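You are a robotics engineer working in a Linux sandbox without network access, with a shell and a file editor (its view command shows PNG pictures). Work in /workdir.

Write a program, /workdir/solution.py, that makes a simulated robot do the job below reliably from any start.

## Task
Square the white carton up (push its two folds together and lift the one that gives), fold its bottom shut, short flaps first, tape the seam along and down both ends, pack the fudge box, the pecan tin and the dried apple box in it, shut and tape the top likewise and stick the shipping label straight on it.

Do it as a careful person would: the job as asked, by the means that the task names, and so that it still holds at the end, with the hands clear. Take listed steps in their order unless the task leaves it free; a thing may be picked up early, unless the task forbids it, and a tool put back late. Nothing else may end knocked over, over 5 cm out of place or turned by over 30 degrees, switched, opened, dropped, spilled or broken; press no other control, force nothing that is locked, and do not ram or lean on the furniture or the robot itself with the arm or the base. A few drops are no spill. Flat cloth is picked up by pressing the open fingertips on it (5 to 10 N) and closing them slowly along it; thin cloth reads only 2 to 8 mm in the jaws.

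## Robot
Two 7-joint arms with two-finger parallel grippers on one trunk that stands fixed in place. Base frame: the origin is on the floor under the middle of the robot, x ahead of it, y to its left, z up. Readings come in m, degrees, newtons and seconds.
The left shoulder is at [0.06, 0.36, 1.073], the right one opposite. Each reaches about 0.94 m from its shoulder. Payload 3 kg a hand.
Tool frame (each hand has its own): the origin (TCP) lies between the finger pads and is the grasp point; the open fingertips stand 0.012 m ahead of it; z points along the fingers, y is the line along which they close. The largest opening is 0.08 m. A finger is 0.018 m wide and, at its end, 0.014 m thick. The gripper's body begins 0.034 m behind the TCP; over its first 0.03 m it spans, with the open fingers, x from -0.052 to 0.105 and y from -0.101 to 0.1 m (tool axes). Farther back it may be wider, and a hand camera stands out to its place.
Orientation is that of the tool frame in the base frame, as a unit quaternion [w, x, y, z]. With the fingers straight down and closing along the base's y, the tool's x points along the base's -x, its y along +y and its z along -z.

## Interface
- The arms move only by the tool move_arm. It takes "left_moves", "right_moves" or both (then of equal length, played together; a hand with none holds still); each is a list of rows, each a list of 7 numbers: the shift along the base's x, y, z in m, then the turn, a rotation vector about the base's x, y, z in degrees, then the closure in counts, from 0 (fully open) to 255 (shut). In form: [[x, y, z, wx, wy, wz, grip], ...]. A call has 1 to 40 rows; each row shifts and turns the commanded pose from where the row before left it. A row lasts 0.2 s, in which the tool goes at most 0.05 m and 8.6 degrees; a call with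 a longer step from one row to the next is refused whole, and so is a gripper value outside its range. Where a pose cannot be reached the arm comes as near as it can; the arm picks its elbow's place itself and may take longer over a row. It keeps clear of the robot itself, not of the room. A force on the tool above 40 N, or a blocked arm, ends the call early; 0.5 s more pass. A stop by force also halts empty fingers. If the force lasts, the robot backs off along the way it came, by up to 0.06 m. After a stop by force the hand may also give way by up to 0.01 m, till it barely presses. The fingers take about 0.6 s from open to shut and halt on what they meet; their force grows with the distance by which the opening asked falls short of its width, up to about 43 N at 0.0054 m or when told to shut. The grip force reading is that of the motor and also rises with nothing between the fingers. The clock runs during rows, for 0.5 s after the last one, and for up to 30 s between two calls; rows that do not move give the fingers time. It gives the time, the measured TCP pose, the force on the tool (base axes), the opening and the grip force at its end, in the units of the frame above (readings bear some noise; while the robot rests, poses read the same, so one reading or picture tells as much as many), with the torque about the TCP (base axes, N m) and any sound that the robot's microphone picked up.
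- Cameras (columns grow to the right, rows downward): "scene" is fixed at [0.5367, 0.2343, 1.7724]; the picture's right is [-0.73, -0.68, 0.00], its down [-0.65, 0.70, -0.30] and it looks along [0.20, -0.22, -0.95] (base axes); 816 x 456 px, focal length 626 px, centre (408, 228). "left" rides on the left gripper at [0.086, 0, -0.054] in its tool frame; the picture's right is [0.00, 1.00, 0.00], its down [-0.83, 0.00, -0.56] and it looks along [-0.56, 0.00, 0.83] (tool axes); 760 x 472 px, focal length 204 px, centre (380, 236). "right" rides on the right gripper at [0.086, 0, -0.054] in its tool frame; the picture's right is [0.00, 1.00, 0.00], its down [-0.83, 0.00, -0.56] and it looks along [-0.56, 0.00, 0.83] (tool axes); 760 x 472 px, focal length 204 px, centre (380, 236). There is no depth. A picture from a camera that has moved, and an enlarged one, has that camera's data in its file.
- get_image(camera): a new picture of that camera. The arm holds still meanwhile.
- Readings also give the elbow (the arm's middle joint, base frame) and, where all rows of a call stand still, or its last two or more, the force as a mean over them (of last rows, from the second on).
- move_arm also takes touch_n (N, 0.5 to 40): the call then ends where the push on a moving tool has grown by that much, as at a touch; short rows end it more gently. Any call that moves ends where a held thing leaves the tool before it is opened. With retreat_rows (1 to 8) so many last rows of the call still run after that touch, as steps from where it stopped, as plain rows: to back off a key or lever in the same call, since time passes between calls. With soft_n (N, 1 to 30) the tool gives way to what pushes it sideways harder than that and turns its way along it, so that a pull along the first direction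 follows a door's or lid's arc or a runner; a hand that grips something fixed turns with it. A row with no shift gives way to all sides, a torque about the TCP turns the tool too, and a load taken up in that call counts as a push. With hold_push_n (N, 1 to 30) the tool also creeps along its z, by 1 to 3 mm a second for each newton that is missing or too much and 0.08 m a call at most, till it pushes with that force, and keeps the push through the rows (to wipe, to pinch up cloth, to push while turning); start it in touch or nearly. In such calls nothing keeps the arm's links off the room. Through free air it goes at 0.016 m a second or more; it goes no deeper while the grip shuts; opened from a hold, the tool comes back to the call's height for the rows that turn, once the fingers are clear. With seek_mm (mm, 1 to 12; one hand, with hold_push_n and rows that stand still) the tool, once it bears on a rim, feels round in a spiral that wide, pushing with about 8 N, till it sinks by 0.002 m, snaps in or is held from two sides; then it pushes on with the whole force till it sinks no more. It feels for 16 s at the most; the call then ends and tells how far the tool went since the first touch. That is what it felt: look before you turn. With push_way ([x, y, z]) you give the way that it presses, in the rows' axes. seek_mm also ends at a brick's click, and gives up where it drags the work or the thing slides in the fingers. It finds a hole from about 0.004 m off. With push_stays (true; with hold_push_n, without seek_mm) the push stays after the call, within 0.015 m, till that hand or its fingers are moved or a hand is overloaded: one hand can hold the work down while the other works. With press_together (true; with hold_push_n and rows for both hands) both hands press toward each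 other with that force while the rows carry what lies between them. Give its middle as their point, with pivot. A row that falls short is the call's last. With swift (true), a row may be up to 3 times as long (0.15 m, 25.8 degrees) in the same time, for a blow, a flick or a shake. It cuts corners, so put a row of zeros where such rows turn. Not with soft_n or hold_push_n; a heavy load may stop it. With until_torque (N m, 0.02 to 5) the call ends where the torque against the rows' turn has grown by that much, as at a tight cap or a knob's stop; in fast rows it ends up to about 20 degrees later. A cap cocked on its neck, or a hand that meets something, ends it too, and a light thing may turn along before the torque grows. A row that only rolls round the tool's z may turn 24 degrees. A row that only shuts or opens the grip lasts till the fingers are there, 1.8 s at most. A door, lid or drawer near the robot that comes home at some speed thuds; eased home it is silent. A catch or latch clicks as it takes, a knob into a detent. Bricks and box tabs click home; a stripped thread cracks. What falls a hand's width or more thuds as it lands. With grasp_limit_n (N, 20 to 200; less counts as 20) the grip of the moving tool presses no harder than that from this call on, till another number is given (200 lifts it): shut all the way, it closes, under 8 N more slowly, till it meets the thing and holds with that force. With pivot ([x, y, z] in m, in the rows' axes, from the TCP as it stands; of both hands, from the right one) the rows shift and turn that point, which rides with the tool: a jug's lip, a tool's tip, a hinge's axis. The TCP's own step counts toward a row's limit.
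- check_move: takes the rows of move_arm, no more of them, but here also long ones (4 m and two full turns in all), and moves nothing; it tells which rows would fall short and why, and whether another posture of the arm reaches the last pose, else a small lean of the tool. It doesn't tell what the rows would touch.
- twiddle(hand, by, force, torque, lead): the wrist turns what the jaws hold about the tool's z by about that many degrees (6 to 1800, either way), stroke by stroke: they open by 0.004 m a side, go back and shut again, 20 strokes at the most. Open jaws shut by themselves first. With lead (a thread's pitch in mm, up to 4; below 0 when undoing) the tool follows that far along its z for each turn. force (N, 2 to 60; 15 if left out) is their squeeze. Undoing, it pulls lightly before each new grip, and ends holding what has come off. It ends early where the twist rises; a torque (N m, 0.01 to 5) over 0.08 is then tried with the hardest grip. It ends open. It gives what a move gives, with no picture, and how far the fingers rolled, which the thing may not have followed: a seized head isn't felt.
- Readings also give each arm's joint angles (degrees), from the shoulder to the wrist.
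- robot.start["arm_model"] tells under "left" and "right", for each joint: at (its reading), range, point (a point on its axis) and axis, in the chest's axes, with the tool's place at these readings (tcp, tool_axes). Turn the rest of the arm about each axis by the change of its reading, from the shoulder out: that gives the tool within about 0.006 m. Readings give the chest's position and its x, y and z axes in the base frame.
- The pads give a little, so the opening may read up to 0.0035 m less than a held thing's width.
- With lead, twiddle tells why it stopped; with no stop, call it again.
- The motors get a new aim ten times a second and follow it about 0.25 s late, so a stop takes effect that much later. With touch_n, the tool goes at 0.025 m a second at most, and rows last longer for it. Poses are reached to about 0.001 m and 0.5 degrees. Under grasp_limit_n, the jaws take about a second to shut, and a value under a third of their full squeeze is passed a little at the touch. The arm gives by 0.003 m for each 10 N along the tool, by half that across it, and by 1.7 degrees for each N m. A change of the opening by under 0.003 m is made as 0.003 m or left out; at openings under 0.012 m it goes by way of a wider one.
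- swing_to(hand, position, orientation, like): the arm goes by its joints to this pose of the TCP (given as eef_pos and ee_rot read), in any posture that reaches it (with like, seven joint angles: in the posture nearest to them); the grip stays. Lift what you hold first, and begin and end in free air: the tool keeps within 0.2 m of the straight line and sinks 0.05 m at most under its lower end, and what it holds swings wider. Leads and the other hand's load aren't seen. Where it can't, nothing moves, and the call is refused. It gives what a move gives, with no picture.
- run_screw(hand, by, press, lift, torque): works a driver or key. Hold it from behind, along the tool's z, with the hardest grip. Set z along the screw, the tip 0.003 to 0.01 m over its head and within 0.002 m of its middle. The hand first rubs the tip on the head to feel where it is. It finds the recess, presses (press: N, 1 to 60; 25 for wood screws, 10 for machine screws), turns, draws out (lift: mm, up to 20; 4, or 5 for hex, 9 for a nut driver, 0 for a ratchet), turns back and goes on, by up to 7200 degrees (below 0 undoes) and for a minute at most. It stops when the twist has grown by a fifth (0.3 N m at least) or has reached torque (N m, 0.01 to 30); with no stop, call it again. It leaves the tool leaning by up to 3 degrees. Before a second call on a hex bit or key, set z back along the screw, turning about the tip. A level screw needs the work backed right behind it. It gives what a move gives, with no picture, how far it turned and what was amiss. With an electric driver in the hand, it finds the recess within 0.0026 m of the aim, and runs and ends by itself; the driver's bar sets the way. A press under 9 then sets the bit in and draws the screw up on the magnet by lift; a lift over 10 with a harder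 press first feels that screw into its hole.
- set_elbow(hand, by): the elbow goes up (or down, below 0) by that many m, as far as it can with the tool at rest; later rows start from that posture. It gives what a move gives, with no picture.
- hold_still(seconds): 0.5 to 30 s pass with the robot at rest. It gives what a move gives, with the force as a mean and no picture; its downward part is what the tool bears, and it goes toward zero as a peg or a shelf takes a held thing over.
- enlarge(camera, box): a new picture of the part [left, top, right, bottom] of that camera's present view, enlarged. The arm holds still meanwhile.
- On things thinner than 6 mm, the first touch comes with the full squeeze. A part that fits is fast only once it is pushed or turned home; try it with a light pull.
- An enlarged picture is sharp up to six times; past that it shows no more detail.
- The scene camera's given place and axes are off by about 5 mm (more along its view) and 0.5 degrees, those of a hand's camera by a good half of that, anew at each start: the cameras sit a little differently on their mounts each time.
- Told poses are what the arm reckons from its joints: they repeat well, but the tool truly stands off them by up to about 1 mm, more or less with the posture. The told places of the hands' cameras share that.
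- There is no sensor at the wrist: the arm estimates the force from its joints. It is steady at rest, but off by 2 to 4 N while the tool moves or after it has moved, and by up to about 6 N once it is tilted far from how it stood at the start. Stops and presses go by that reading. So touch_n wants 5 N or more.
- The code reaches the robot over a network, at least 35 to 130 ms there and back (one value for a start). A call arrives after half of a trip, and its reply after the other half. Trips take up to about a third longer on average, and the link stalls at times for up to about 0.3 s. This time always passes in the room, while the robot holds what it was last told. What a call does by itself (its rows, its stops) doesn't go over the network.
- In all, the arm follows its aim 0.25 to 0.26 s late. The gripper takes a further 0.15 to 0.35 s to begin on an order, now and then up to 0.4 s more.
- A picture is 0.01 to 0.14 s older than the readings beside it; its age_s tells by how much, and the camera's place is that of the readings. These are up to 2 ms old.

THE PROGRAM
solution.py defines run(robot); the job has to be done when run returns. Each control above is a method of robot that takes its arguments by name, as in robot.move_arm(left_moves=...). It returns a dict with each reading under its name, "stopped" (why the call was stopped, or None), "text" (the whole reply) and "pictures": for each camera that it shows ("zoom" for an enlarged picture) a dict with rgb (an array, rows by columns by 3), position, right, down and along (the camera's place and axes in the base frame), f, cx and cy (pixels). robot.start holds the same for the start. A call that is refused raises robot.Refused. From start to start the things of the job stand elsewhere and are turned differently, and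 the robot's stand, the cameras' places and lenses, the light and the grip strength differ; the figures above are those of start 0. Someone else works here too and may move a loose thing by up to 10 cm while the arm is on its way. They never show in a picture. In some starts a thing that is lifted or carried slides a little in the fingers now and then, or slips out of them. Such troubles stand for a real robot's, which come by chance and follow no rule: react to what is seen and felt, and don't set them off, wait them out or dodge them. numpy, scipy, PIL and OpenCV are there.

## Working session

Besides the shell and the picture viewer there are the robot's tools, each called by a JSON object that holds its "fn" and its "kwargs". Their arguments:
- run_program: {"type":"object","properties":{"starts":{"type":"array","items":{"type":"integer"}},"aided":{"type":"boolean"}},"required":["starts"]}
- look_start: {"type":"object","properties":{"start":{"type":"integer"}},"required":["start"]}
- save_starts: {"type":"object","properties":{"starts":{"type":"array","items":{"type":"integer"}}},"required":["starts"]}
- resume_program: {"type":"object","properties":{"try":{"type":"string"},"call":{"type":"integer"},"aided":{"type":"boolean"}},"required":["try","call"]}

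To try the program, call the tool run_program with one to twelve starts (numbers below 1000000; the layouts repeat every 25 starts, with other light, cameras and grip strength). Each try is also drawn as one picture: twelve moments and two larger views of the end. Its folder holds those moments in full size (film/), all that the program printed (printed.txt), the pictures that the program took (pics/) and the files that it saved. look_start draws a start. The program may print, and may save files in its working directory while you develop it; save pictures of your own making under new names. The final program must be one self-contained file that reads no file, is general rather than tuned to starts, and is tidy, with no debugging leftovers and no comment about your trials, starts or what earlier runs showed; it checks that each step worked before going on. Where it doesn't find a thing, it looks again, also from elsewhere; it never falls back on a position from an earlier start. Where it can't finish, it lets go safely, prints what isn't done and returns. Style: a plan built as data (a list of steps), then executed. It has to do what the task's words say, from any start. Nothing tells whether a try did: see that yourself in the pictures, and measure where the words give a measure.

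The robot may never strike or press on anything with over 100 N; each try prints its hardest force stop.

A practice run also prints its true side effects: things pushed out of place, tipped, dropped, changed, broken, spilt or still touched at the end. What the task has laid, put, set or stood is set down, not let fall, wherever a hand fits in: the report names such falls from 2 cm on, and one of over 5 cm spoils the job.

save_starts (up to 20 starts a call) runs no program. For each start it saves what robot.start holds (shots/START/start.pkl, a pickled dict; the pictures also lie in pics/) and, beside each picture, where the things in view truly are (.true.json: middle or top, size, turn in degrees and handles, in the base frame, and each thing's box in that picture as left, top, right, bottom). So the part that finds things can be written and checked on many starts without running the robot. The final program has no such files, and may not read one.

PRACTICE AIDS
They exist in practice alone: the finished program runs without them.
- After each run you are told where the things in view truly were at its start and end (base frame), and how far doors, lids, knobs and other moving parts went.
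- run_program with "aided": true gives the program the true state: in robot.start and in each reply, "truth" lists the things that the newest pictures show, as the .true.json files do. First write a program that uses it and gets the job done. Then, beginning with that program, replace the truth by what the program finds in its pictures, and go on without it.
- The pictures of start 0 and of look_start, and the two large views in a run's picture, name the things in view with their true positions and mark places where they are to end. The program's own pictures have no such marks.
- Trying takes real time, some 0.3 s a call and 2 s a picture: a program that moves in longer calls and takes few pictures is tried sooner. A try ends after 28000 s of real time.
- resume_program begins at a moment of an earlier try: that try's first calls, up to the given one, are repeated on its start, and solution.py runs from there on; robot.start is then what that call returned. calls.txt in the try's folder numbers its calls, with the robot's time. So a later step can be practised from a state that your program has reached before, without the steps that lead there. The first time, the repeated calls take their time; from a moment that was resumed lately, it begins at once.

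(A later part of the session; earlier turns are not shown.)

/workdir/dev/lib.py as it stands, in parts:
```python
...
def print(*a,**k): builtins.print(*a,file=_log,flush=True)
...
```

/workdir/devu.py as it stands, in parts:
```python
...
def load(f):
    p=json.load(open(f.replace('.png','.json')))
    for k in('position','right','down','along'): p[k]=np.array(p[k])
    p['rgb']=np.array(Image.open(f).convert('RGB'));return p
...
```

```bash
cd /workdir && sed -n 270,520p src/d_job.py
```

```text
        rig.move(place, both(lambda side: [clasping(side, 90, -0.02), clasping(side, 90, -0.03, 0.1)]), 0.03)
        lying = Carton(*place.shifted(0, 0), 180 - carton.shear, 0, 0, 0, 0, ON_BOTTOM, True)
        if not self.observe(lying).lying:
            raise Trouble("the carton has not turned over")

    def spin(self):
        """Turn the shut carton end for end, in two quarter turns."""
        rig, carton = self.rig, self.scene.carton
        place, rim = carton.place, carton.rim
        total = 180 + self.station.yaw - carton.yaw
        for first, last, half, offset in ((0, 90, SIDE, 0.085), (0, total - 90, END, 0.052)):
            def at(side, angle, gap=0, lift=0, half=half, offset=offset):
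                return nudging(side, rim, angle, half, offset, gap).moved(lift * Z)

            rig.fly(place, both(lambda side: [at(side, first, 0.015, 0.06)]))
            rig.move(place, both(lambda side: [at(side, first, 0.015)]), 0.02)
            rig.move(place, both(lambda side: [at(side, angle) for angle in sweep(first, last, 5)]), 0.012)
            rig.move(place, both(lambda side: [at(side, last, 0.012), at(side, last, 0.015, 0.06)]), 0.02)
        self.observe(carton._replace(yaw=self.station.yaw))

    # -------- flaps

    def check_pinched(self, hand):
        if not 0.0015 < self.rig.opening(hand) < 0.007:
            raise Trouble("the flap is not between the fingers")

    def fold_short_flaps(self):
        """Fold both short flaps in and leave the left hand holding them down."""
        rig, carton = self.rig, self.scene.carton
        place, rim = carton.place, carton.rim
        start = {LEFT: carton.left, RIGHT: carton.right}
        ready = both(lambda side: pushing_in(side, rim, start[side], 0.008 if start[side] < -20 else 0.014))
        rig.fly(place, both(lambda side: [ready[side].moved((0, side * 0.035, 0.08))]))
        rig.move(place, both(lambda side: [ready[side].moved((0, side * 0.035, 0.008)), ready[side]]), 0.03)
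        together = abs(start[LEFT] - start[RIGHT]) < 30
        for sides in [HANDS] if together else [[side] for side in sorted(HANDS, key=start.get, reverse=True)]:
            count = len(sweep(start[sides[0]], 103, 8))
            rig.move(place, {side: [pushing_in(side, rim, angle) for angle in np.linspace(start[side], 103, count)]
                             + [pushing_in(side, rim, 103, -0.006)] for side in sides}, 0.008)
        rig.move(place, {LEFT: [pushing_in(LEFT, rim, angle, 0.004) for angle in (90, 60)]
                         + [tip_at(vec(0, 0.13, rim + 0.09), lean(LEFT, 60), PAD, 0.05)]}, 0.02)
        place = self.observe(carton._replace(left=58, right=105), hands=[LEFT]).place
        rig.fly(place, {LEFT: [bridging(rim, 0.07, 0.11), bridging(rim, 0.02, 0.06)]})
        rig.move(place, {LEFT: [bridging(rim, 0.016, 0.04), bridging(rim, 0.004, 0.015), bridging(rim, 0, -0.004)]}, 0.008)
        rig.move(place, {RIGHT: [pushing_in(RIGHT, rim, 90, 0.01), tip_at(vec(-0.02, -0.15, rim + 0.045), lean(RIGHT, 70), PAD, 0.05)]}, 0.02)
        self.observe(self.scene.carton._replace(left=90, right=90), hands=[RIGHT])

    def fold_long_flaps(self):
        """Crease both long flaps in over the short ones, which then stay under them."""
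        rig, carton = self.rig, self.scene.carton
        place, tilt = carton.place, 85 if carton.rim == ON_FLAPS else 72

        def pinch(side, angle):
            rig.fly(place, {side: [pinching(side, carton, angle, 0.05, tilt, 0.06).moved(0.04 * Z),
                                   pinching(side, carton, angle, 0.05, tilt, 0.04)]})
            rig.move(place, {side: [pinching(side, carton, angle, 0.05, tilt)]}, 0.02)
            rig.grip([side], 0, grasp_limit_n=200)
            self.check_pinched(side)

        def bend(sides, first, last, step=5):
            rig.move(place, {side: [pinching(side, carton, angle, 0, tilt) for angle in sweep(first, last, step)] for side in sides}, 0.015)

        pinch(RIGHT, carton.near)
        bend([RIGHT], carton.near, 40)
        rig.move(BASE, {LEFT: [rig.aim[LEFT].backed(0.11).jaws(0.05)]}, 0.03)
        bend([RIGHT], 40, 75)
        rig.fly(place, {LEFT: [tip_at(vec(0.05, 0.17, carton.rim + 0.13), lean(LEFT, 60), PAD, 0.05)]})
        pinch(LEFT, carton.far)
        bend([LEFT], carton.far, 78)
        bend(HANDS, 70, 42, 8)
        rig.grip(HANDS, 0.03)
        rig.move(place, both(lambda side: [pinching(side, carton, 42, 0.03, tilt, 0.045)]), 0.02)
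        carton = self.observe(carton._replace(near=40, far=36))
        if min(carton.near, carton.far) < 20:
            raise Trouble("the long flaps have not stayed folded")

    def spread_flaps(self):
        """Crease all four flaps outward so that a hand fits in."""
        rig, carton = self.rig, self.scene.carton
        place, rim = carton.place, carton.rim
        rig.fly(place, both(lambda side: [pushing_out(side, rim, 0, 0.015).moved(0.05 * Z)]))
        rig.move(place, both(lambda side: [pushing_out(side, rim, 0, 0.012)]), 0.02)
        rig.move(place, both(lambda side: [pushing_out(side, rim, angle) for angle in sweep(0, 120, 6)]), 0.008)
        rig.move(place, both(lambda side: [pushing_out(side, rim, angle) for angle in sweep(105, 60, 15)]
                             + [pushing_out(side, rim, 50, 0.05)]), 0.02)
        carton = self.observe(carton._replace(left=-64, right=-64))
        place = carton.place
        reachable = [angle for angle in range(-60, -35, 5) if rig.arms[LEFT].slack(place.pose(pinching(LEFT, carton, angle, 0, 72))) > 0.02]
        peak = {LEFT: min(reachable, default=-35), RIGHT: -72}
        rig.fly(place, both(lambda side: [pinching(side, carton, 0, 0.04, 72, 0.04).moved(0.07 * Z)]))
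        rig.move(place, both(lambda side: [pinching(side, carton, 0, 0.04, 72, 0.03).moved(0.03 * Z), pinching(side, carton, 0, 0.04, 72)]), 0.02)
        rig.grip(HANDS, 0, grasp_limit_n=200)
        for side in HANDS:
            self.check_pinched(side)
        parts = [*sweep(0, 1, 0.08), *sweep(0.85, 0.5, 0.12)]
        rig.move(place, both(lambda side: [pinching(side, carton, part * peak[side], 0, 72) for part in parts]), 0.015)
        rig.grip(HANDS, 0.03)
        rig.move(place, both(lambda side: [pinching(side, carton, peak[side] / 2, 0.03, 72, out).moved(lift * Z)
                                           for out, lift in ((0.04, 0.01), (0.06, 0.1))]), 0.02)
        carton = self.observe(carton._replace(near=peak[RIGHT] / 2, far=peak[LEFT] / 2))
        if max(carton[4:8]) > -12:
            raise Trouble("the flaps have not stayed open")

    # -------- taping

    def hold_shut(self):
        """Bring both long flaps down with the right hand and press the carton onto the table."""
        rig, carton = self.rig, self.scene.carton
        place, rim = carton.place, carton.rim
        if min(carton.near, carton.far) < 75:
            rig.fly(place, {RIGHT: [holding(rim, 0.1, OPEN, 0.04), holding(rim, 0.075, OPEN)]})
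            rig.move(place, {RIGHT: [holding(rim, 0.056, OPEN)]}, 0.008)
            path = [holding(rim, 0.066 * cos(angle) + BOARD * sin(angle), WIDTH - 0.132 * sin(min(90, angle + 6)) + 2 * BOARD * cos(angle + 6))
                    for angle in range(38, 91, 4)]
        else:
            rig.fly(place, {RIGHT: [holding(rim, 0.06, 0.018), holding(rim, 0.02, 0.018)]})
            path = []
        rig.move(place, {RIGHT: path + [holding(rim, -0.008, 0.018)]}, 0.003)
        self.observe(carton._replace(near=90, far=90, left=90, right=90), hands=[LEFT])

    def feel(self, place, poses, direction, force):
        """Step the left hand through the poses till the push on it has grown by the force; give that pose's index."""
        rig, direction = self.rig, rot(Z, place.yaw) @ direction
        least = math.inf
        for index, pose in enumerate(poses):
            rig.move(place, {LEFT: [pose]}, 0.003)
            least = min(least, rig.force(LEFT) @ direction)
            if rig.force(LEFT) @ direction > least + force:
                return index
        raise Trouble("the roller has not met the carton")

    def roll_tape(self, grasp):
        """Roll tape from past the middle of the seam to its left end and down the wall, and cut it."""
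        rig, carton = self.rig, self.scene.carton
        place, rim = carton.place, carton.rim

        def at(y, z, slant):
            return rolling(grasp, y, rim + z, slant)

        rig.swing(LEFT, place.pose(at(0.2, 0.12, 40)), TAPING_POSTURE)
        rig.move(place, {LEFT: [at(-0.008, 0.06, 38), at(-0.008, 0.028, 38)]})
        heights = sweep(0.023, 0.001, 0.002)
        z = heights[self.feel(place, [at(-0.008, z, 38) for z in heights], Z, 6)]
        rig.move(place, {LEFT: [at(0.07, z, 38), at(0.106, z, 50)]}, 0.006, 4)
        corner = [at(END + 0.0145 * sin(angle), z - 0.009 * (1 - cos(angle)), 50 + angle / 6) for angle in range(0, 91, 15)]
        rig.move(place, {LEFT: corner + [at(END + 0.017, z - 0.014, 65)]}, 0.004, 4)
        ys = sweep(END + 0.015, END, 0.0015)
        y = ys[self.feel(place, [at(y, z - 0.014, 65) for y in ys], Y, 2.5)]
        rig.move(place, {LEFT: [at(y, -0.045, 65)]}, 0.005)
        rig.move(place, {LEFT: [at(y + max(0, 0.02 * sin(47 - slant)), -0.045, slant) for slant in (50, 42, 35, 28)]}, 0.01, 3)
        rig.move(place, {LEFT: [at(0.17, -0.045, 28)]}, 0.008)
        rig.move(place, {LEFT: [at(0.25, 0.1, 30)]}, 0.04)

    def tape_half(self, last=False):
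        """Hold the flaps shut and tape the left half of the seam and the left end."""
        rig, scene = self.rig, self.scene
        self.hold_shut()
        hand, grasp = self.approach(GUN, neat=False)
        spot = self.gun_home if last else scene.places[GUN]
        if not last and self.in_the_way(GUN, spot, ceiling(self.station.point(WORK_ROOM))):
            spot = self.free_spot(GUN, hand, grasp, np.empty((0, 3)), spot)
        self.take(GUN, hand, grasp)
        carried = self.station.shifted(0, 0.42).pose(grasp.jaws(0).moved(0.3 * Z))
        self.travel(BASE, {LEFT: carried}, direct=True)
        posture = rig.joints(LEFT)
        self.roll_tape(grasp)
        rig.shift(RIGHT, 0.025 * Z, 0.008)
        self.go_home(RIGHT)
        rig.swing(LEFT, carried, posture)
        self.set_down(GUN, hand, grasp, spot)
        self.observe()

    # -------- packing and labelling

    def pack(self, name):
        rig, scene = self.rig, self.scene
        choice = self.approach(name, neat=True)
        if not choice:
            self.move_aside(name)
            choice = self.approach(name, neat=True)
        hand, grasp = choice
        self.take(name, hand, grasp)
        (y, floor, dip), (_, width, height) = SLOTS[name], GOODS[name]
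        place = scene.carton.place
        down = Pose(vec(-0.014, y, floor + height * cos(dip) + width / 2 * abs(sin(dip))), rot(X, dip) @ reaching(PACKING_TILT), 0)
        self.travel(place, {hand: down.moved((-0.005, 0, 0.27 - down.p[2]))}, 0.27)
        self.check_held(name, hand)
        rig.move(place, {hand: [down.moved(0.02 * Z)]}, 0.02)
        rig.move(place, {hand: [down]}, 0.005)
        rig.grip([hand], width + 0.012)
        del scene.places[name]
        rig.move(place, {hand: [down.jaws(width + 0.012).moved(lift * Z) for lift in (0.015, 0.27 - down.p[2])]}, 0.03)
        if hand == LEFT or not any(other in scene.places for other in GOODS):
            self.observe()
        else:
            rig.fly(place, {RIGHT: [Pose(vec(-0.1, -0.25, 0.3), reaching(PACKING_TILT), OPEN)]})
            self.observe(hands=[LEFT])

    def label(self):
        rig, scene = self.rig, self.scene
        edge, top = LABEL[0][0], LABEL[2][0]
        self.travel(scene.places[FEEDER], {RIGHT: nipping(edge - 0.04, top + 0.15, 38, OPEN)})
        if not scene.seek(FEEDER, scene.look(RIGHT)):
            self.search(FEEDER)
        feeder = scene.places[FEEDER]
        rig.move(feeder, {RIGHT: [nipping(edge - 0.02, top + 0.007, 38, 0.024)]}, 0.03)
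        rig.move(feeder, {RIGHT: [nipping(edge + 0.001, top + 0.007, 38, 0.024)]}, 0.005)
        rig.grip([RIGHT], 0)
        rig.move(feeder, {RIGHT: [nipping(edge + x, top + z, 38, 0) for x, z in ((-0.01, 0.02), (-0.03, 0.05), (-0.05, 0.09))]}, 0.007)
        place = scene.carton.place.shifted(-0.03, 0.015, 90)
        lid = ON_BOTTOM + 0.0015
        self.travel(place, {RIGHT: nipping(-0.035, lid + 0.1, 35, 0)})
        rig.move(place, {RIGHT: [nipping(x, lid + z, 35, 0) for x, z in ((-0.035, 0.078), (-0.055, 0.05), (-0.062, 0.03), (-0.065, 0.02))]}, 0.004)

        def dab(x, z, opening=0.035):
            return tip_at(vec(x, 0, lid + z), rot(Z, -90) @ lean(LEFT, 40), -PAD, opening)

        rig.fly(place, {LEFT: [dab(0.06, 0.1), dab(0.025, 0.02)]})
        rig.move(place, {LEFT: [dab(0.025, -0.003), dab(0.025, 0.008), dab(-0.005, 0.008), dab(-0.005, -0.003)]}, 0.005)
        rig.move(place, {RIGHT: [nipping(-0.065, lid + 0.024, 35, 0.016)]})
        rig.move(place, {RIGHT: [nipping(-0.1, lid + 0.024, 35, 0.016)]}, 0.003)
        rig.move(place, {RIGHT: [nipping(-0.2, lid + 0.1, 35, 0.016)]}, 0.03)
        self.go_home(RIGHT)
        for opening, xs in ((0.04, sweep(-0.005, -0.07, 0.022)), (0.004, sweep(-0.07, 0.03, 0.025))):
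            rig.move(place, {LEFT: [dab(x, z, opening) for x in xs for z in (0.012, 0.012, -0.003, -0.003, 0.012)]}, 0.013)
        self.observe()


Step = namedtuple("Step", "what action arguments", defaults=[()])
PLAN = [
    Step("find the things", Job.survey),
    Step("make room", Job.clear_table),
    Step("square the carton up", Job.square_up),
    Step("stand it bottom up", Job.stand_up),
    Step("fold the bottom's short flaps", Job.fold_short_flaps),
    Step("fold the bottom's long flaps", Job.fold_long_flaps),
    Step("tape one half of the bottom", Job.tape_half),
    Step("turn the carton round", Job.spin),
    Step("tape the other half of the bottom", Job.tape_half),
    Step("lay the carton on its side", Job.lay_down),
    Step("stand it on its bottom", Job.stand_up),
    Step("spread the top flaps", Job.spread_flaps),
    *(Step(f"pack the {name}", Job.pack, (name,)) for name in GOODS),
    Step("fold the top's short flaps", Job.fold_short_flaps),
    Step("fold the top's long flaps", Job.fold_long_flaps),
    Step("tape one half of the top", Job.tape_half),
    Step("turn the carton round again", Job.spin),
    Step("tape the other half of the top", Job.tape_half, (True,)),
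    Step("stick the label on", Job.label),
]
```

```bash
cd /workdir && cat v/fake.py; cat dev/sub.py; cat dev/truth.py; cat mk.sh last.sh mont.py
```

```text
import glob,pickle,os,time,traceback
exec(compile(''.join(open(f).read() for f in sorted(glob.glob('src/*.py'))),'sol','exec'))
from PIL import Image
np.set_printoptions(precision=3,suppress=True,linewidth=170)
L=pickle.load(open('dev/layouts.pkl','rb'));VERB=os.environ.get('V')
class Fake:
    class Refused(Exception): pass
    def __init__(s,S): s.start=S;s.t=0;s.calls=0;s.pics=0;s.notes={};s.pts=[]
    def bind(s,job):
        s.job=job;s.q={h:job.rig.joints(h) for h in HANDS};s.aim=dict(job.rig.aim)
    def note(s,k,v,extra=''):
        if k not in s.notes or v>s.notes[k][0]: s.notes[k]=(round(float(v),3),extra)
    def reply(s):
        r={'stopped':None}
        for h in HANDS:
            a=s.aim[h];n=NAME[h];r.update({n+'_eef_pos':a.p+TABLE_TOP,n+'_ee_rot':np.roll(Rotation.from_matrix(a.R).as_quat(),1),n+'_gripper_width':a.w,n+'_joint angles':s.q[h],n+'_force':[0,0,0]})
        return r
    def check(s,chart):
        P={}
        for h in HANDS:
            a=s.aim[h];J=s.job.rig.arms[h].forward(s.q[h])[2];ball=np.vstack([np.eye(3),-np.eye(3)])
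            P[h]=np.vstack([hand_points(a),J[5]+ball*.055,(J[5]*.7+J[3]*.3)+ball*.06]);p=P[h]
            pen=(cells(chart,p)-p[:,2])*cells(s.job.scene.table,p)
            if pen.max()>.002 and not(pen[:len(HAND_POINTS)].max()<=.002 and pen[-12:].max()<=.002): s.note('hit'+NAME[h][0],pen.max(),p[pen.argmax()])
            if s.rec: s.pts.append(s.job.station.local(p[p[:,2]<.1]))
        d=np.linalg.norm(P[1][::5,None]-P[-1][::5],axis=2).min()
        if d<.012: s.note('hands',.012-d)
    def move_arm(s,left_moves=None,right_moves=None,**kw):
        s.calls+=1;chart=s.job.scene.heights(but=['carton']+[GUN]*s.gun,margin=0)
        for i in range(len(left_moves or right_moves)):
            for h,rows in((LEFT,left_moves),(RIGHT,right_moves)):
                if not rows: continue
                r=np.array(rows[i]);assert np.linalg.norm(r[:3])<=.05 and np.linalg.norm(r[3:6])<=8.6
                a=s.aim[h];a=s.aim[h]=Pose(a.p+r[:3],Rotation.from_rotvec(r[3:6],degrees=True).as_matrix()@a.R,.08*(1-r[6]/255))
                q,miss=s.job.rig.arms[h].solve(a,s.q[h],40)
                if abs(q-s.q[h]).max()>35: s.note('jump'+NAME[h][0],abs(q-s.q[h]).max(),q.round())
                s.q[h]=q
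                if miss>.002: s.note('miss'+NAME[h][0],miss,(q.round(),round(s.job.rig.arms[h].slack(a),3)))
            s.t+=.2
            if i%2==0: s.check(chart)
        s.check(chart);s.t+=.5;return s.reply()
    def swing_to(s,hand,position,orientation,like):
        h=LEFT if hand=='left' else RIGHT;s.aim[h]=a=Pose(np.array(position)-TABLE_TOP,Rotation.from_quat(np.roll(orientation,-1)).as_matrix(),s.aim[h].w)
        q,miss=s.job.rig.arms[h].solve(a,like,100);s.t+=6
        if VERB: print('    swing',hand,s.q[h].round(),q.round())
        s.q[h]=q
        if miss>.002: s.note('swing',miss,q.round())
        return s.reply()
def look(self,*c): self.rig.robot.pics+=len(c);return []
Scene.look=look;Scene.seek=lambda *a,**k:True
Scene.fit_carton=lambda self,v,g,*a,**k:(g[0],Match(1,0,0))
for n in('check_pinched','check_held','check_taped','check_packed','check_label'): setattr(Job,n,lambda *a,**k:None)
def feel(self,place,poses,d,f): self.rig.move(place,{LEFT:poses[:6]});return 5
Job.feel=feel
if os.path.exists('dev/fake_more.py'): exec(open('dev/fake_more.py').read())
tiles=[];allp=[]
for s in eval(os.environ.get('S','range(25)')):
    places,carton,table,clutter,S=L[s];f=Fake(S);job=Job(f);f.bind(job);sc=job.scene;t0=time.time()
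    sc.places={k:Place(*v) for k,v in places.items()};sc.carton=Carton(*carton);sc.table=table;sc.clutter=clutter;f.rec=0;f.gun=0
    im=np.zeros(GRID.shape,np.uint8);im[table]=(90,30,30);im[clutter]=(120,120,60)
    def draw(col):
        for b in sc.bodies(): m=footprint(b);im[m&(depth(m)<.008)]=col
    draw((150,150,150))
    next(job.lookouts());job.station=job.choose_station()
    print(s,'station',np.array(job.station),'D',round(job.station.distance((.06,-.36)),3))
    for i,st in enumerate(PLAN[1:],1):
        f.notes={};before=dict(sc.places);n=st.action.__name__;f.rec=n in('fold_short_flaps','fold_long_flaps','spin','lay_down','spread_flaps');f.gun=n=='tape_half'
        try: st.action(job,*st.arguments)
        except Exception as e: print('  ',i,n,'EXC',repr(e) if isinstance(e,Trouble) else traceback.format_exc()[-400:]);break
        mv=[k[:5] for k in sc.places if sc.places[k].distance(before[k])>.001]
        if f.notes or(mv and n!='tape_half'): print('  ',i,n,mv or '',str(f.notes or '').replace('array',''))
        if n=='spin' and i<10: draw((0,255,0))
    if VERB or s==0: print('   time',round(f.t),'calls',f.calls,'pics',f.pics,round(time.time()-t0))
    t=np.ascontiguousarray(im[30:190,70:360][::-1,::-1]);cv2.putText(t,str(s),(3,14),0,.5,(255,255,255));tiles.append(t);allp+=f.pts
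tiles+=[tiles[0]*0]*(-len(tiles)%5)
Image.fromarray(np.vstack([np.hstack(tiles[i:i+5]) for i in range(0,len(tiles),5)])).save('v/a.png')
if VERB:
    p=np.vstack(allp)
    for y in np.arange(.28,-.3,-.02): print(f'{y:5.2f}',' '.join((lambda m:f'{p[m,2].min()*1000:3.0f}' if m.any() else '  .')((abs(p[:,0]-x)<=.01)&(abs(p[:,1]-y)<=.01)) for x in np.arange(-.22,.22,.02)))
def sub(f,a,b):
    f='src/'+{'a':'a_base','b':'b_see','c':'c_poses','d':'d_job','e':'e_run'}[f]+'.py' if len(f)==1 else f
    s=open(f).read();assert s.count(a)==1,(f,a,s.count(a));open(f,'w').write(s.replace(a,b))
def redef(f,name,new,indent='    '):
    import re
    f='src/'+{'a':'a_base','b':'b_see','c':'c_poses','d':'d_job','e':'e_run'}[f]+'.py'
    s=open(f).read();m=re.search(r'^'+indent+'def '+name+r'\(.*?\n(?=\n*(?:'+indent+r'\S|\S|\Z))',s,re.S|re.M);assert m,name
    open(f,'w').write(s[:m.start()]+new.strip('\n')+'\n'+s[m.end():])
def true_places(T):
    o={}
    for n,t in T.items():
        if n in GOODS: o[n]=Place(*t['centre'][:2],t['yaw']+90*(n==APPLE))
        if n=='blue tape gun': o[GUN]=Place(*t['handles'][0][:2],t['yaw']).shifted(.123,.0256)
        if n=='shipping label': o[FEEDER]=Place(*t['centre'][:2],t['yaw']+90)
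        if n=='white carton inside': o['carton']=Place(*t['top'][:2],t['yaw']+90).shifted(.044,-.075)
    return o
#!/bin/bash
cat dev/lib.py "$@" > solution.py && python3 -m py_compile solution.py
#!/bin/bash
# last.sh cols npics nruns
ds=$(ls -d runs/* | sort -t/ -k2 -n | tail -${3:-1}); fs=""
for d in $ds; do echo "== $d $(date +%T)"; cat $d/log.txt; fs="$fs $(ls $d/pics/*zoom*.png 2>/dev/null | tail -${2:-12})"; done
[ -n "${fs// /}" ] && python3 mont.py v/a.png ${1:-3} $fs; true
import sys,glob
from PIL import Image, ImageDraw
out=sys.argv[1]; cols=int(sys.argv[2]); fs=sys.argv[3:]
ims=[Image.open(f).convert('RGB') for f in fs]
w=max(i.width for i in ims);h=max(i.height for i in ims)
sc=min(1,1640/(w*cols))
w=int(w*sc);h=int(h*sc)
W=Image.new('RGB',(w*cols,h*((len(ims)+cols-1)//cols)))
for k,(i,f) in enumerate(zip(ims,fs)):
    i=i.resize((int(i.width*sc),int(i.height*sc)),Image.LANCZOS)
    ImageDraw.Draw(i).text((4,4),f.split('/')[-1],fill=(255,255,0))
    W.paste(i,((k%cols)*w,(k//cols)*h))
W.save(out)
```

```bash
cd /workdir && cat dev/lib.py | head -200; wc -l dev/*.py; ls v | head -80; ls runs | tail -5; ls runs/051_start37
```

```text
import numpy as np, json, math
from scipy.spatial.transform import Rotation as Rot
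np.set_printoptions(precision=4,suppress=True,linewidth=160)
X,Y,Z=np.eye(3)
TZ=0.74
def unit(v): v=np.asarray(v,float);return v/np.linalg.norm(v)
def q2R(q): return Rot.from_quat([q[1],q[2],q[3],q[0]]).as_matrix()
def R2q(R): q=Rot.from_matrix(R).as_quat();return [float(q[3]),float(q[0]),float(q[1]),float(q[2])]
def rot(axis,deg): return Rot.from_rotvec(unit(axis)*np.radians(deg)).as_matrix()
def rv(R): return Rot.from_matrix(R).as_rotvec(degrees=True)
def tool(z,cam):
    z=unit(z);x=np.asarray(cam,float);x=unit(x-z*(x@z));return np.column_stack([x,np.cross(z,x),z])
DOWN=tool(-Z,-X)
def G(w): return float(np.clip(255*(1-w/0.08),0,255))
def proj(pic,p):
    d=np.array(p)-pic['position'];z=d@pic['along']
    return pic['cx']+pic['f']*(d@pic['right'])/z,pic['cy']+pic['f']*(d@pic['down'])/z
MODEL={'left': {'at': [12.37, -9.96, 6.52, 143.21, 1.65, 46.58, 17.62], 'range': [[-164.0, 164.0], [-99.0, 99.0], [-164.0, 164.0], [6.0, 174.0], [-164.0, 164.0], [-33.0, 179.0], [-209.0, 119.0]], 'point': [[0.06, 0.36, 0.0], [0.06, 0.36, 0.0], [0.0066, 0.3717, 0.3112], [0.0835, 0.3453, 0.3254], [0.4028, 0.2408, 0.122], [0.4028, 0.2408, 0.122], [0.4869, 0.2139, 0.0152]], 'axis': [[0.0, 0.0, -1.0], [0.2142, 0.9768, 0.0], [0.1689, -0.037, -0.9849], [0.3221, 0.9465, 0.0196], [-0.6931, 0.2216, 0.6859], [0.3033, 0.9529, -0.0013], [-0.0014, 0.0019, 1.0]], 'slides': [False, False, False, False, False, False, False], 'tcp': [0.487, 0.2137, -0.0848], 'tool_axes': [[-1.0, 0.0007, -0.0014], [0.0007, 1.0, -0.0019], [0.0014, -0.0019, -1.0]]}, 'right': {'at': [9.7, -14.13, 7.4, 135.96, 2.13, 58.09, 15.73], 'range': [[-164.0, 164.0], [-99.0, 99.0], [-164.0, 164.0], [6.0, 174.0], [-164.0, 164.0], [-33.0, 179.0], [-209.0, 119.0]], 'point': [[0.06, -0.36, 0.0], [0.06, -0.36, 0.0], [-0.016, -0.373, 0.3064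], [0.0604, -0.3492, 0.3264], [0.4152, -0.2459, 0.1933], [0.4152, -0.2459, 0.1933], [0.4999, -0.222, 0.0863]], 'axis': [[0.0, 0.0, 1.0], [-0.1685, 0.9857, 0.0], [-0.2406, -0.0411, 0.9698], [-0.2902, 0.9565, -0.0314], [0.8168, 0.2304, -0.5288], [-0.2714, 0.9625, 0.0002], [-0.0003, 0.0001, -1.0]], 'slides': [False, False, False, False, False, False, False], 'tcp': [0.4998, -0.222, -0.0137], 'tool_axes': [[-1.0, -0.0003, 0.0003], [-0.0003, 1.0, 0.0001], [-0.0003, 0.0001, -1.0]]}}
class Arm:
    def __init__(s,m,chest,axes):
        A=np.array(axes,float).T;c=np.array(chest,float)
        s.at=np.radians(m['at']);s.lo,s.hi=np.radians(np.array(m['range'],float)).T
        s.pt=np.array(m['point'])@A.T+c;ax=np.array(m['axis'])@A.T;s.ax=ax/np.linalg.norm(ax,axis=1)[:,None]
        s.tcp=A@np.array(m['tcp'])+c;U,_,Vt=np.linalg.svd(A@np.array(m['tool_axes']).T);s.R=U@Vt
        s.K=np.array([[[0,-a[2],a[1]],[a[2],0,-a[0]],[-a[1],a[0],0]] for a in s.ax]);s.K2=s.K@s.K
    def fk(s,q):
        d=q-s.at;E=np.eye(3)+np.sin(d)[:,None,None]*s.K+(1-np.cos(d))[:,None,None]*s.K2
        R=np.eye(3);t=np.zeros(3);P=np.empty((7,3));A=np.empty((7,3))
        for i in range(7):
            P[i]=R@s.pt[i]+t;A[i]=R@s.ax[i];R=R@E[i];t=P[i]-R@s.pt[i]
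        return R@s.tcp+t,R@s.R,P,A
    def ik(s,p,R,q,iters=60,margin=0.03):
        q=np.array(q,float)
        for _ in range(iters):
            p1,R1,P,A=s.fk(q);e=np.r_[p-p1,0.3*np.radians(rv(R@R1.T))]
            n=np.linalg.norm(e)
            if n<3e-4: break
            J=np.vstack([np.cross(A,p1-P).T,0.3*A.T])
            if n>0.08: e=e*0.08/n
            dq=J.T@np.linalg.solve(J@J.T+4e-4*np.eye(6),e)
            stuck=((q<=s.lo+margin)&(dq<0))|((q>=s.hi-margin)&(dq>0))
            if stuck.any():
                J[:,stuck]=0;dq=J.T@np.linalg.solve(J@J.T+4e-4*np.eye(6),e)
            q=np.clip(q+dq,s.lo+margin,s.hi-margin)
        return q,n
    def follow(s,q,poses):
        worst=0
        for p,R in poses:
            q=np.array(q);q[2]*=0.9
            q,n=s.ik(p,R,q,25);worst=max(worst,n)
        return q,worst
def arc(p0,R0,p1,R1,extra,step=.04,turn=8.):
    a=np.cross(R0[:,2],R1[:,2]);ang=math.degrees(math.atan2(np.linalg.norm(a),R0[:,2]@R1[:,2]));a=unit(a) if ang>1e-3 else X
    tw=rv((rot(a,ang)@R0).T@R1)[2]
    if extra: tw-=360*np.sign(tw)
    n=int(max(np.linalg.norm(p1-p0)/step,math.hypot(ang,tw)/turn))+1
    return [(p0+(p1-p0)*k/n,rot(a,ang*k/n)@R0@rot(Z,tw*k/n)) for k in range(1,n+1)]

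class Rig:
    def __init__(s,robot,grip=(0,0)):
        s.robot=robot;s.r=robot.start;s.grip={'left':grip[0],'right':grip[1]};s.T={};s.cmd={};s.note(s.r);s.sync();s.n=0
        M=robot.start.get('arm_model') or MODEL;s.arm={h:Arm(M[h],[0,0,1.073],np.eye(3)) for h in M}
    def pose(s,h): return np.array(s.r[h+'_eef_pos']),q2R(s.r[h+'_ee_rot'])
    def sync(s):
        for h in('left','right'): s.cmd[h]=s.pose(h)
    def note(s,r):
        if 'left_eef_pos' in r: s.r=r
        s.seen=set()
        for t in r.get('truth',[]) or []: s.T[t['name']]=t;s.seen.add(t['name'])
    def F(s,h): return np.array(s.r[h+'_force'])
    def go(s,left=None,right=None,v=0.04,w=8,**kw):
        """left/right: waypoint or list of waypoints (p,R[,grip]); both lists equally long"""
        W={h:([x] if isinstance(x,tuple) else list(x)) for h,x in(('left',left),('right',right)) if x is not None}
        n=max(len(x) for x in W.values());rows={h:[] for h in W};cur={h:s.cmd[h] for h in W}
        for i in range(n):
            d={};k=1
            for h in W:
                wp=W[h][min(i,len(W[h])-1)]
                p=cur[h][0] if wp[0] is None else np.array(wp[0],float);R=cur[h][1] if wp[1] is None else wp[1]
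                if len(wp)>2: s.grip[h]=wp[2]
                d[h]=(p-cur[h][0],rv(R@cur[h][1].T));cur[h]=(p,R)
                k=max(k,math.ceil(np.linalg.norm(d[h][0])/v-1e-6),math.ceil(np.linalg.norm(d[h][1])/w-1e-6))
            for h in W: rows[h]+=[[*map(float,d[h][0]/k),*map(float,d[h][1]/k),float(s.grip[h])]]*k
        m=len(next(iter(rows.values())))
        for a in range(0,m,40):
            r=s.robot.move_arm(**{h+'_moves':rows[h][a:a+40] for h in W},**kw);s.note(r);s.n+=1
            if r['stopped']:
                print('  STOP:',r['stopped']);s.sync();return False
        s.cmd.update(cur)
        for h in W:
            e=s.pose(h)[0]-cur[h][0]
            if np.linalg.norm(e)>0.02: print('  off',h,e,rv(s.pose(h)[1]@cur[h][1].T),J(s,h),repr(r['text'].split('clock')[0]));s.cmd[h]=s.pose(h)
        if any(k in kw for k in('hold_push_n','soft_n')): s.sync()
        return True
    def route(s,h,wps):
        q=np.radians(s.r[h+'_joint angles']);p0,R0=s.cmd[h];out=[]
        for wp in wps:
            p=p0 if wp[0] is None else np.array(wp[0],float);R=R0 if wp[1] is None else wp[1];best=None
            for extra in(0,1):
                ps=arc(p0,R0,p,R,extra);q1,e=s.arm[h].follow(q,ps)
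                c=e*1000+extra*2+max(0,abs(math.degrees(q1[6])+45)-150)*.3+abs(math.degrees(q1[2]))*.03
                if best is None or c<best[0]: best=(c,ps,q1,e)
                if c<2: break
            if best[3]>.003: print('  route doubtful',h,p,round(best[3],3),np.degrees(best[2]).round())
            out+=[x+tuple(wp[2:]) for x in best[1]];q=best[2];p0,R0=p,R
        return out
    def fly(s,left=None,right=None):
        W={h:s.route(h,[x] if isinstance(x,tuple) else x) for h,x in(('left',left),('right',right)) if x is not None}
        return s.go(**W,v=.049,w=8.5)
    def swing(s,h,p,R,like=None):
        kw={} if like is None else {'like':list(map(float,like))}
        r=s.robot.swing_to(hand=h,position=list(map(float,p)),orientation=R2q(R),**kw);s.note(r);s.cmd[h]=(np.array(p),R)
    def wait(s,t): s.note(s.robot.hold_still(seconds=t))
    def pic(s,cam): r=s.robot.get_image(camera=cam);s.note(r);return r['pictures'][cam]
    def zoom(s,p,half=0.25,cam='scene'):
        pic=s.robot.start['pictures'].get(cam) if cam=='scene' and 'scene' in s.robot.start['pictures'] else None
        if pic is None:
            pic=getattr(s,'sc',None) if cam=='scene' else None
            if pic is None:
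                pic=s.pic(cam)
                if cam=='scene': s.sc=pic
        u,v=proj(pic,p);w=pic['f']*half/((np.array(p)-pic['position'])@pic['along']);H,Wd=pic['rgb'].shape[:2];h=w*H/Wd
        w=min(w,Wd/2);h=min(h,H/2);u=np.clip(u,w,Wd-w);v=np.clip(v,h,H-h)
        r=s.robot.enlarge(camera=cam,box=[int(u-w),int(v-h),int(u+w),int(v+h)]);s.note(r);return r['pictures']['zoom']
    def show(s,tag=''):
        a=' '.join(f"{n[13:].replace('bottom','B').replace('top','T').replace(' flap','').replace(' ','')}={t['now']:.0f}" for n,t in sorted(s.T.items()) if 'now' in t and n in s.seen)
        c=s.T.get('white carton inside') if 'white carton inside' in s.seen else None
        print(f"[{s.r['clock']:.0f}s] {tag}: {a} | in {c and (c['top'],c['yaw'])} | FL {s.F('left')} FR {s.F('right')}")
import builtins,sys
_log=open('log.txt','w')
def print(*a,**k): builtins.print(*a,file=_log,flush=True)
def run(robot):
    try: main(robot)
    except Exception:
        import traceback;print(traceback.format_exc());builtins.print('EXC')
def wall(g):
    t=g.T
    for n,f in(('white carton left wall',0),('white carton right wall',0),('white carton back wall',1)):
        if n in g.seen: return round(180-t[n]['now'] if f else t[n]['now'],1)
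def frame0(g):
    t=g.T['white carton inside'];a=np.radians(t['yaw']);u=-np.array([np.cos(a),np.sin(a),0]);v=np.cross(u,Z)
    C=np.array(t['top'])+v*0.044;C[2]=TZ
    return u,v,lambda a,b,c:C+a*u+b*v+c*Z
def cs(d): return math.cos(math.radians(d))
def sn(d): return math.sin(math.radians(d))
def J(g,h): return np.array(g.r[h+'_joint angles'])
def gun_tool(a,c,s=45):   # tool orientation for gun axes a, c
    return tool(a*sn(s)-c*cs(s),a*cs(s)+c*sn(s))
CAMP=np.array([.086,0,-.054]);CAMA=unit([-.5625,0,.8268])
def view(eye,at,up=Z):
    al=unit(np.array(at)-np.array(eye));xx=unit(np.array(up)-al*(np.array(up)@al))
    z=al*CAMA[2]+xx*(-CAMA[0]);R=tool(z,xx);return (np.array(eye)-R@CAMP,R)
   16 dev/e1.py
    7 dev/e2.py
  152 dev/lib.py
  205 dev/st.py
    8 dev/sub.py
    8 dev/truth.py
  396 total
a.png
arm.py
col.py
fake.py
geo.py
h.py
k1.py
k2.py
m0.png
m12.png
m18.png
m20.png
m6.png
mklay.py
t1.py
047_start37
048_start37
049_start37
050_start37
051_start37
calls.txt
film
film.png
log.txt
pics
printed.txt
solution.py
```

View /workdir/start0/pics/000_scene.png

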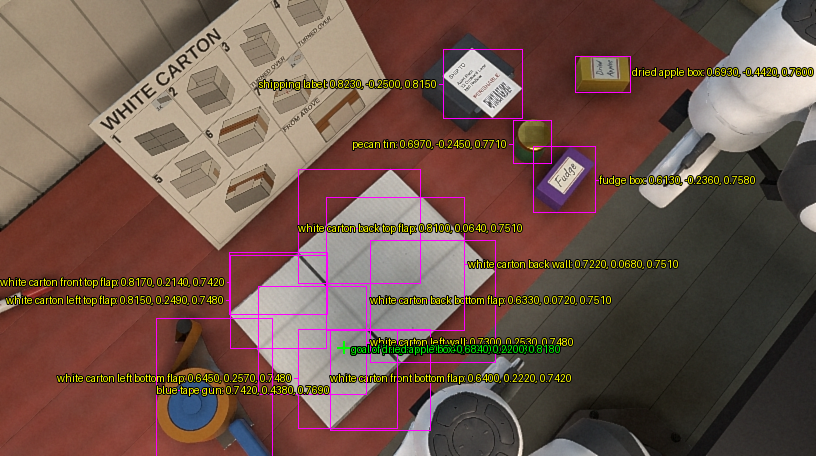

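```bash
cd /workdir && ls shots/12 shots/12/pics; python3 - <<'E'
import json
T=json.load(open('shots/12/pics/000_scene.true.json'))
for t in (T if isinstance(T,list) else T.get('things',T)):
    print({k:v for k,v in t.items() if k!='box'})
E
cat runs/051_start37/calls.txt | tail -5; ls runs/051_start37/pics | head; cat runs/051_start37/printed.txt; cat v/t1.py
```

```text
shots/12:
pics
start.pkl

shots/12/pics:
000_left.json
000_left.png
000_left.true.json
000_right.json
000_right.png
000_right.true.json
000_scene.json
000_scene.png
000_scene.true.json
{'name': 'fudge box', 'centre': [0.677, -0.237, 0.758], 'size': [0.1, 0.052, 0.036], 'yaw': 3.0, 'tilt': 0, 'foot_top_z': [0.74, 0.776]}
{'name': 'white carton inside', 'top': [0.643, 0.178, 0.818], 'size': [0.208, 0.138], 'yaw': -89.0}
{'name': 'pecan tin', 'centre': [0.507, -0.434, 0.771], 'size': [0.056, 0.056, 0.062], 'yaw': -43.0, 'tilt': 0, 'foot_top_z': [0.74, 0.802]}
{'name': 'dried apple box', 'centre': [0.642, -0.367, 0.76], 'size': [0.05, 0.085, 0.04], 'yaw': -29.0, 'tilt': 0, 'foot_top_z': [0.74, 0.78]}
{'name': 'shipping label', 'centre': [0.803, -0.216, 0.815], 'size': [0.076, 0.114, 0.0], 'yaw': -115.0, 'tilt': 0, 'foot_top_z': [0.814, 0.816]}
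{'name': 'white carton left bottom flap', 'centre': [0.602, 0.213, 0.748], 'handles': [[0.573, 0.188, 0.749]], 'moves': 'turns', 'axis': [0.02, -1.0, 0.03], 'pivot': [0.64, 0.213, 0.748], 'now': 0.0, 'shut_open': [90.0, 0.0]}
{'name': 'white carton front bottom flap', 'centre': [0.599, 0.177, 0.742], 'handles': [[0.568, 0.212, 0.742]], 'moves': 'turns', 'axis': [-0.02, 1.0, 0.0], 'pivot': [0.637, 0.178, 0.742], 'now': 0.0, 'shut_open': [90.0, 0.0]}
{'name': 'white carton left wall', 'centre': [0.687, 0.214, 0.748], 'moves': 'turns', 'axis': [-1.0, -0.02, 0.0], 'pivot': [0.688, 0.139, 0.749], 'now': 2.0, 'shut_open': [90.0, 0.0]}
{'name': 'white carton back bottom flap', 'centre': [0.601, 0.027, 0.751], 'handles': [[0.572, -0.009, 0.751]], 'moves': 'turns', 'axis': [0.02, -1.0, 0.0], 'pivot': [0.639, 0.028, 0.751], 'now': 0.0, 'shut_open': [90.0, 0.0]}
{'name': 'white carton back wall', 'centre': [0.69, 0.029, 0.751], 'moves': 'turns', 'axis': [-1.0, -0.02, 0.0], 'pivot': [0.692, -0.081, 0.749], 'now': 178.0, 'shut_open': [90.0, 0.0]}
{'name': 'white carton left top flap', 'centre': [0.772, 0.216, 0.748], 'handles': [[0.802, 0.216, 0.748]], 'moves': 'turns', 'axis': [-0.02, 1.0, -0.03], 'pivot': [0.734, 0.215, 0.748], 'now': 0.0, 'shut_open': [90.0, 0.0]}
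{'name': 'white carton front top flap', 'centre': [0.776, 0.18, 0.742], 'handles': [[0.806, 0.181, 0.742]], 'moves': 'turns', 'axis': [0.02, -1.0, 0.0], 'pivot': [0.738, 0.18, 0.742], 'now': 0.0, 'shut_open': [90.0, 0.0]}
{'name': 'white carton right bottom flap', 'centre': [0.606, -0.008, 0.744], 'handles': [[0.576, 0.016, 0.744]], 'moves': 'turns', 'axis': [-0.02, 1.0, -0.03], 'pivot': [0.644, -0.007, 0.744], 'now': -0.0, 'shut_open': [90.0, 0.0]}
{'name': 'white carton right wall', 'centre': [0.691, -0.006, 0.744], 'moves': 'turns', 'axis': [-1.0, -0.02, 0.0], 'pivot': [0.689, 0.069, 0.743], 'now': 2.0, 'shut_open': [90.0, 0.0]}
{'name': 'white carton back top flap', 'centre': [0.779, 0.031, 0.751], 'handles': [[0.809, 0.031, 0.751]], 'moves': 'turns', 'axis': [-0.02, 1.0, 0.0], 'pivot': [0.741, 0.03, 0.751], 'now': 0.0, 'shut_open': [90.0, 0.0]}
{'name': 'label feeder', 'centre': [0.826, -0.227, 0.777], 'size': [0.12, 0.118, 0.075], 'yaw': -115.0, 'tilt': 0, 'foot_top_z': [0.74, 0.815]}
306 557.0 s get_image
307 557.1 s enlarge
308 565.1 s move_arm
309 565.1 s get_image
310 565.2 s enlarge
332_zoom.json
332_zoom.png
333_scene.json
333_scene.png
336_left.json
336_left.png
337_zoom.json
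337_zoom.png
339_left.json
339_left.png
exec(open('src/a_base.py').read()+open('src/b_see.py').read())
import pickle,json,os,time
class R_:
    def __init__(s,S): s.start=S
    def get_image(s,camera): return s.start
def true_places(T):
    o={}
    for n,t in T.items():
        if n in GOODS: o[n]=Place(*t['centre'][:2],t['yaw']+90*(n==APPLE))
        if n=='blue tape gun': o[GUN]=Place(*t['handles'][0][:2],t['yaw']).shifted(.123,.0256)
        if n=='shipping label': o[FEEDER]=Place(*t['centre'][:2],t['yaw']+90)
        if n=='white carton inside': o['carton']=Place(*t['top'][:2],t['yaw']+90).shifted(.044,-.075)
    return o
E={}
for s in range(0,25):
    S=pickle.load(open(f'shots/{s}/start.pkl','rb'));T={}
    for c in['scene','left','right']:
        for t in json.load(open(f'shots/{s}/pics/000_{c}.true.json'))['things']: T[t['name']]=t
    P=true_places(T);t0=time.time();sc=Scene(Rig(R_(S)));V=sc.look(LEFT,RIGHT);sc.chart_table(V);line=f'{s:2d}'
    def rep(n,p):
        if n not in P: return f' {n[:3]} ?'
        e=np.r_[P[n].local(p.point((0,0,0)))[:2]*1000,wrap(p.yaw-P[n].yaw,KINDS[n].period if n in KINDS else 180)];E.setdefault(n,[]).append(e)
        return f' {n[:3]} {e.round().astype(int)}' if abs(e).max()>7 else ''
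    line+=rep('carton',sc.carton.place)+f' sh{sc.carton.shear}' if sc.seek_flat_carton(V) else ' no carton'
    for n in KINDS: line+=rep(n,sc.places[n]) if sc.seek(n,V) else f' no {n[:3]}'
    print(line,round(time.time()-t0,1))
for n,e in E.items(): e=np.array(e);m=np.median(e,0);print(n,m.round(1),(1.48*np.median(abs(e-m),0)).round(1))
```

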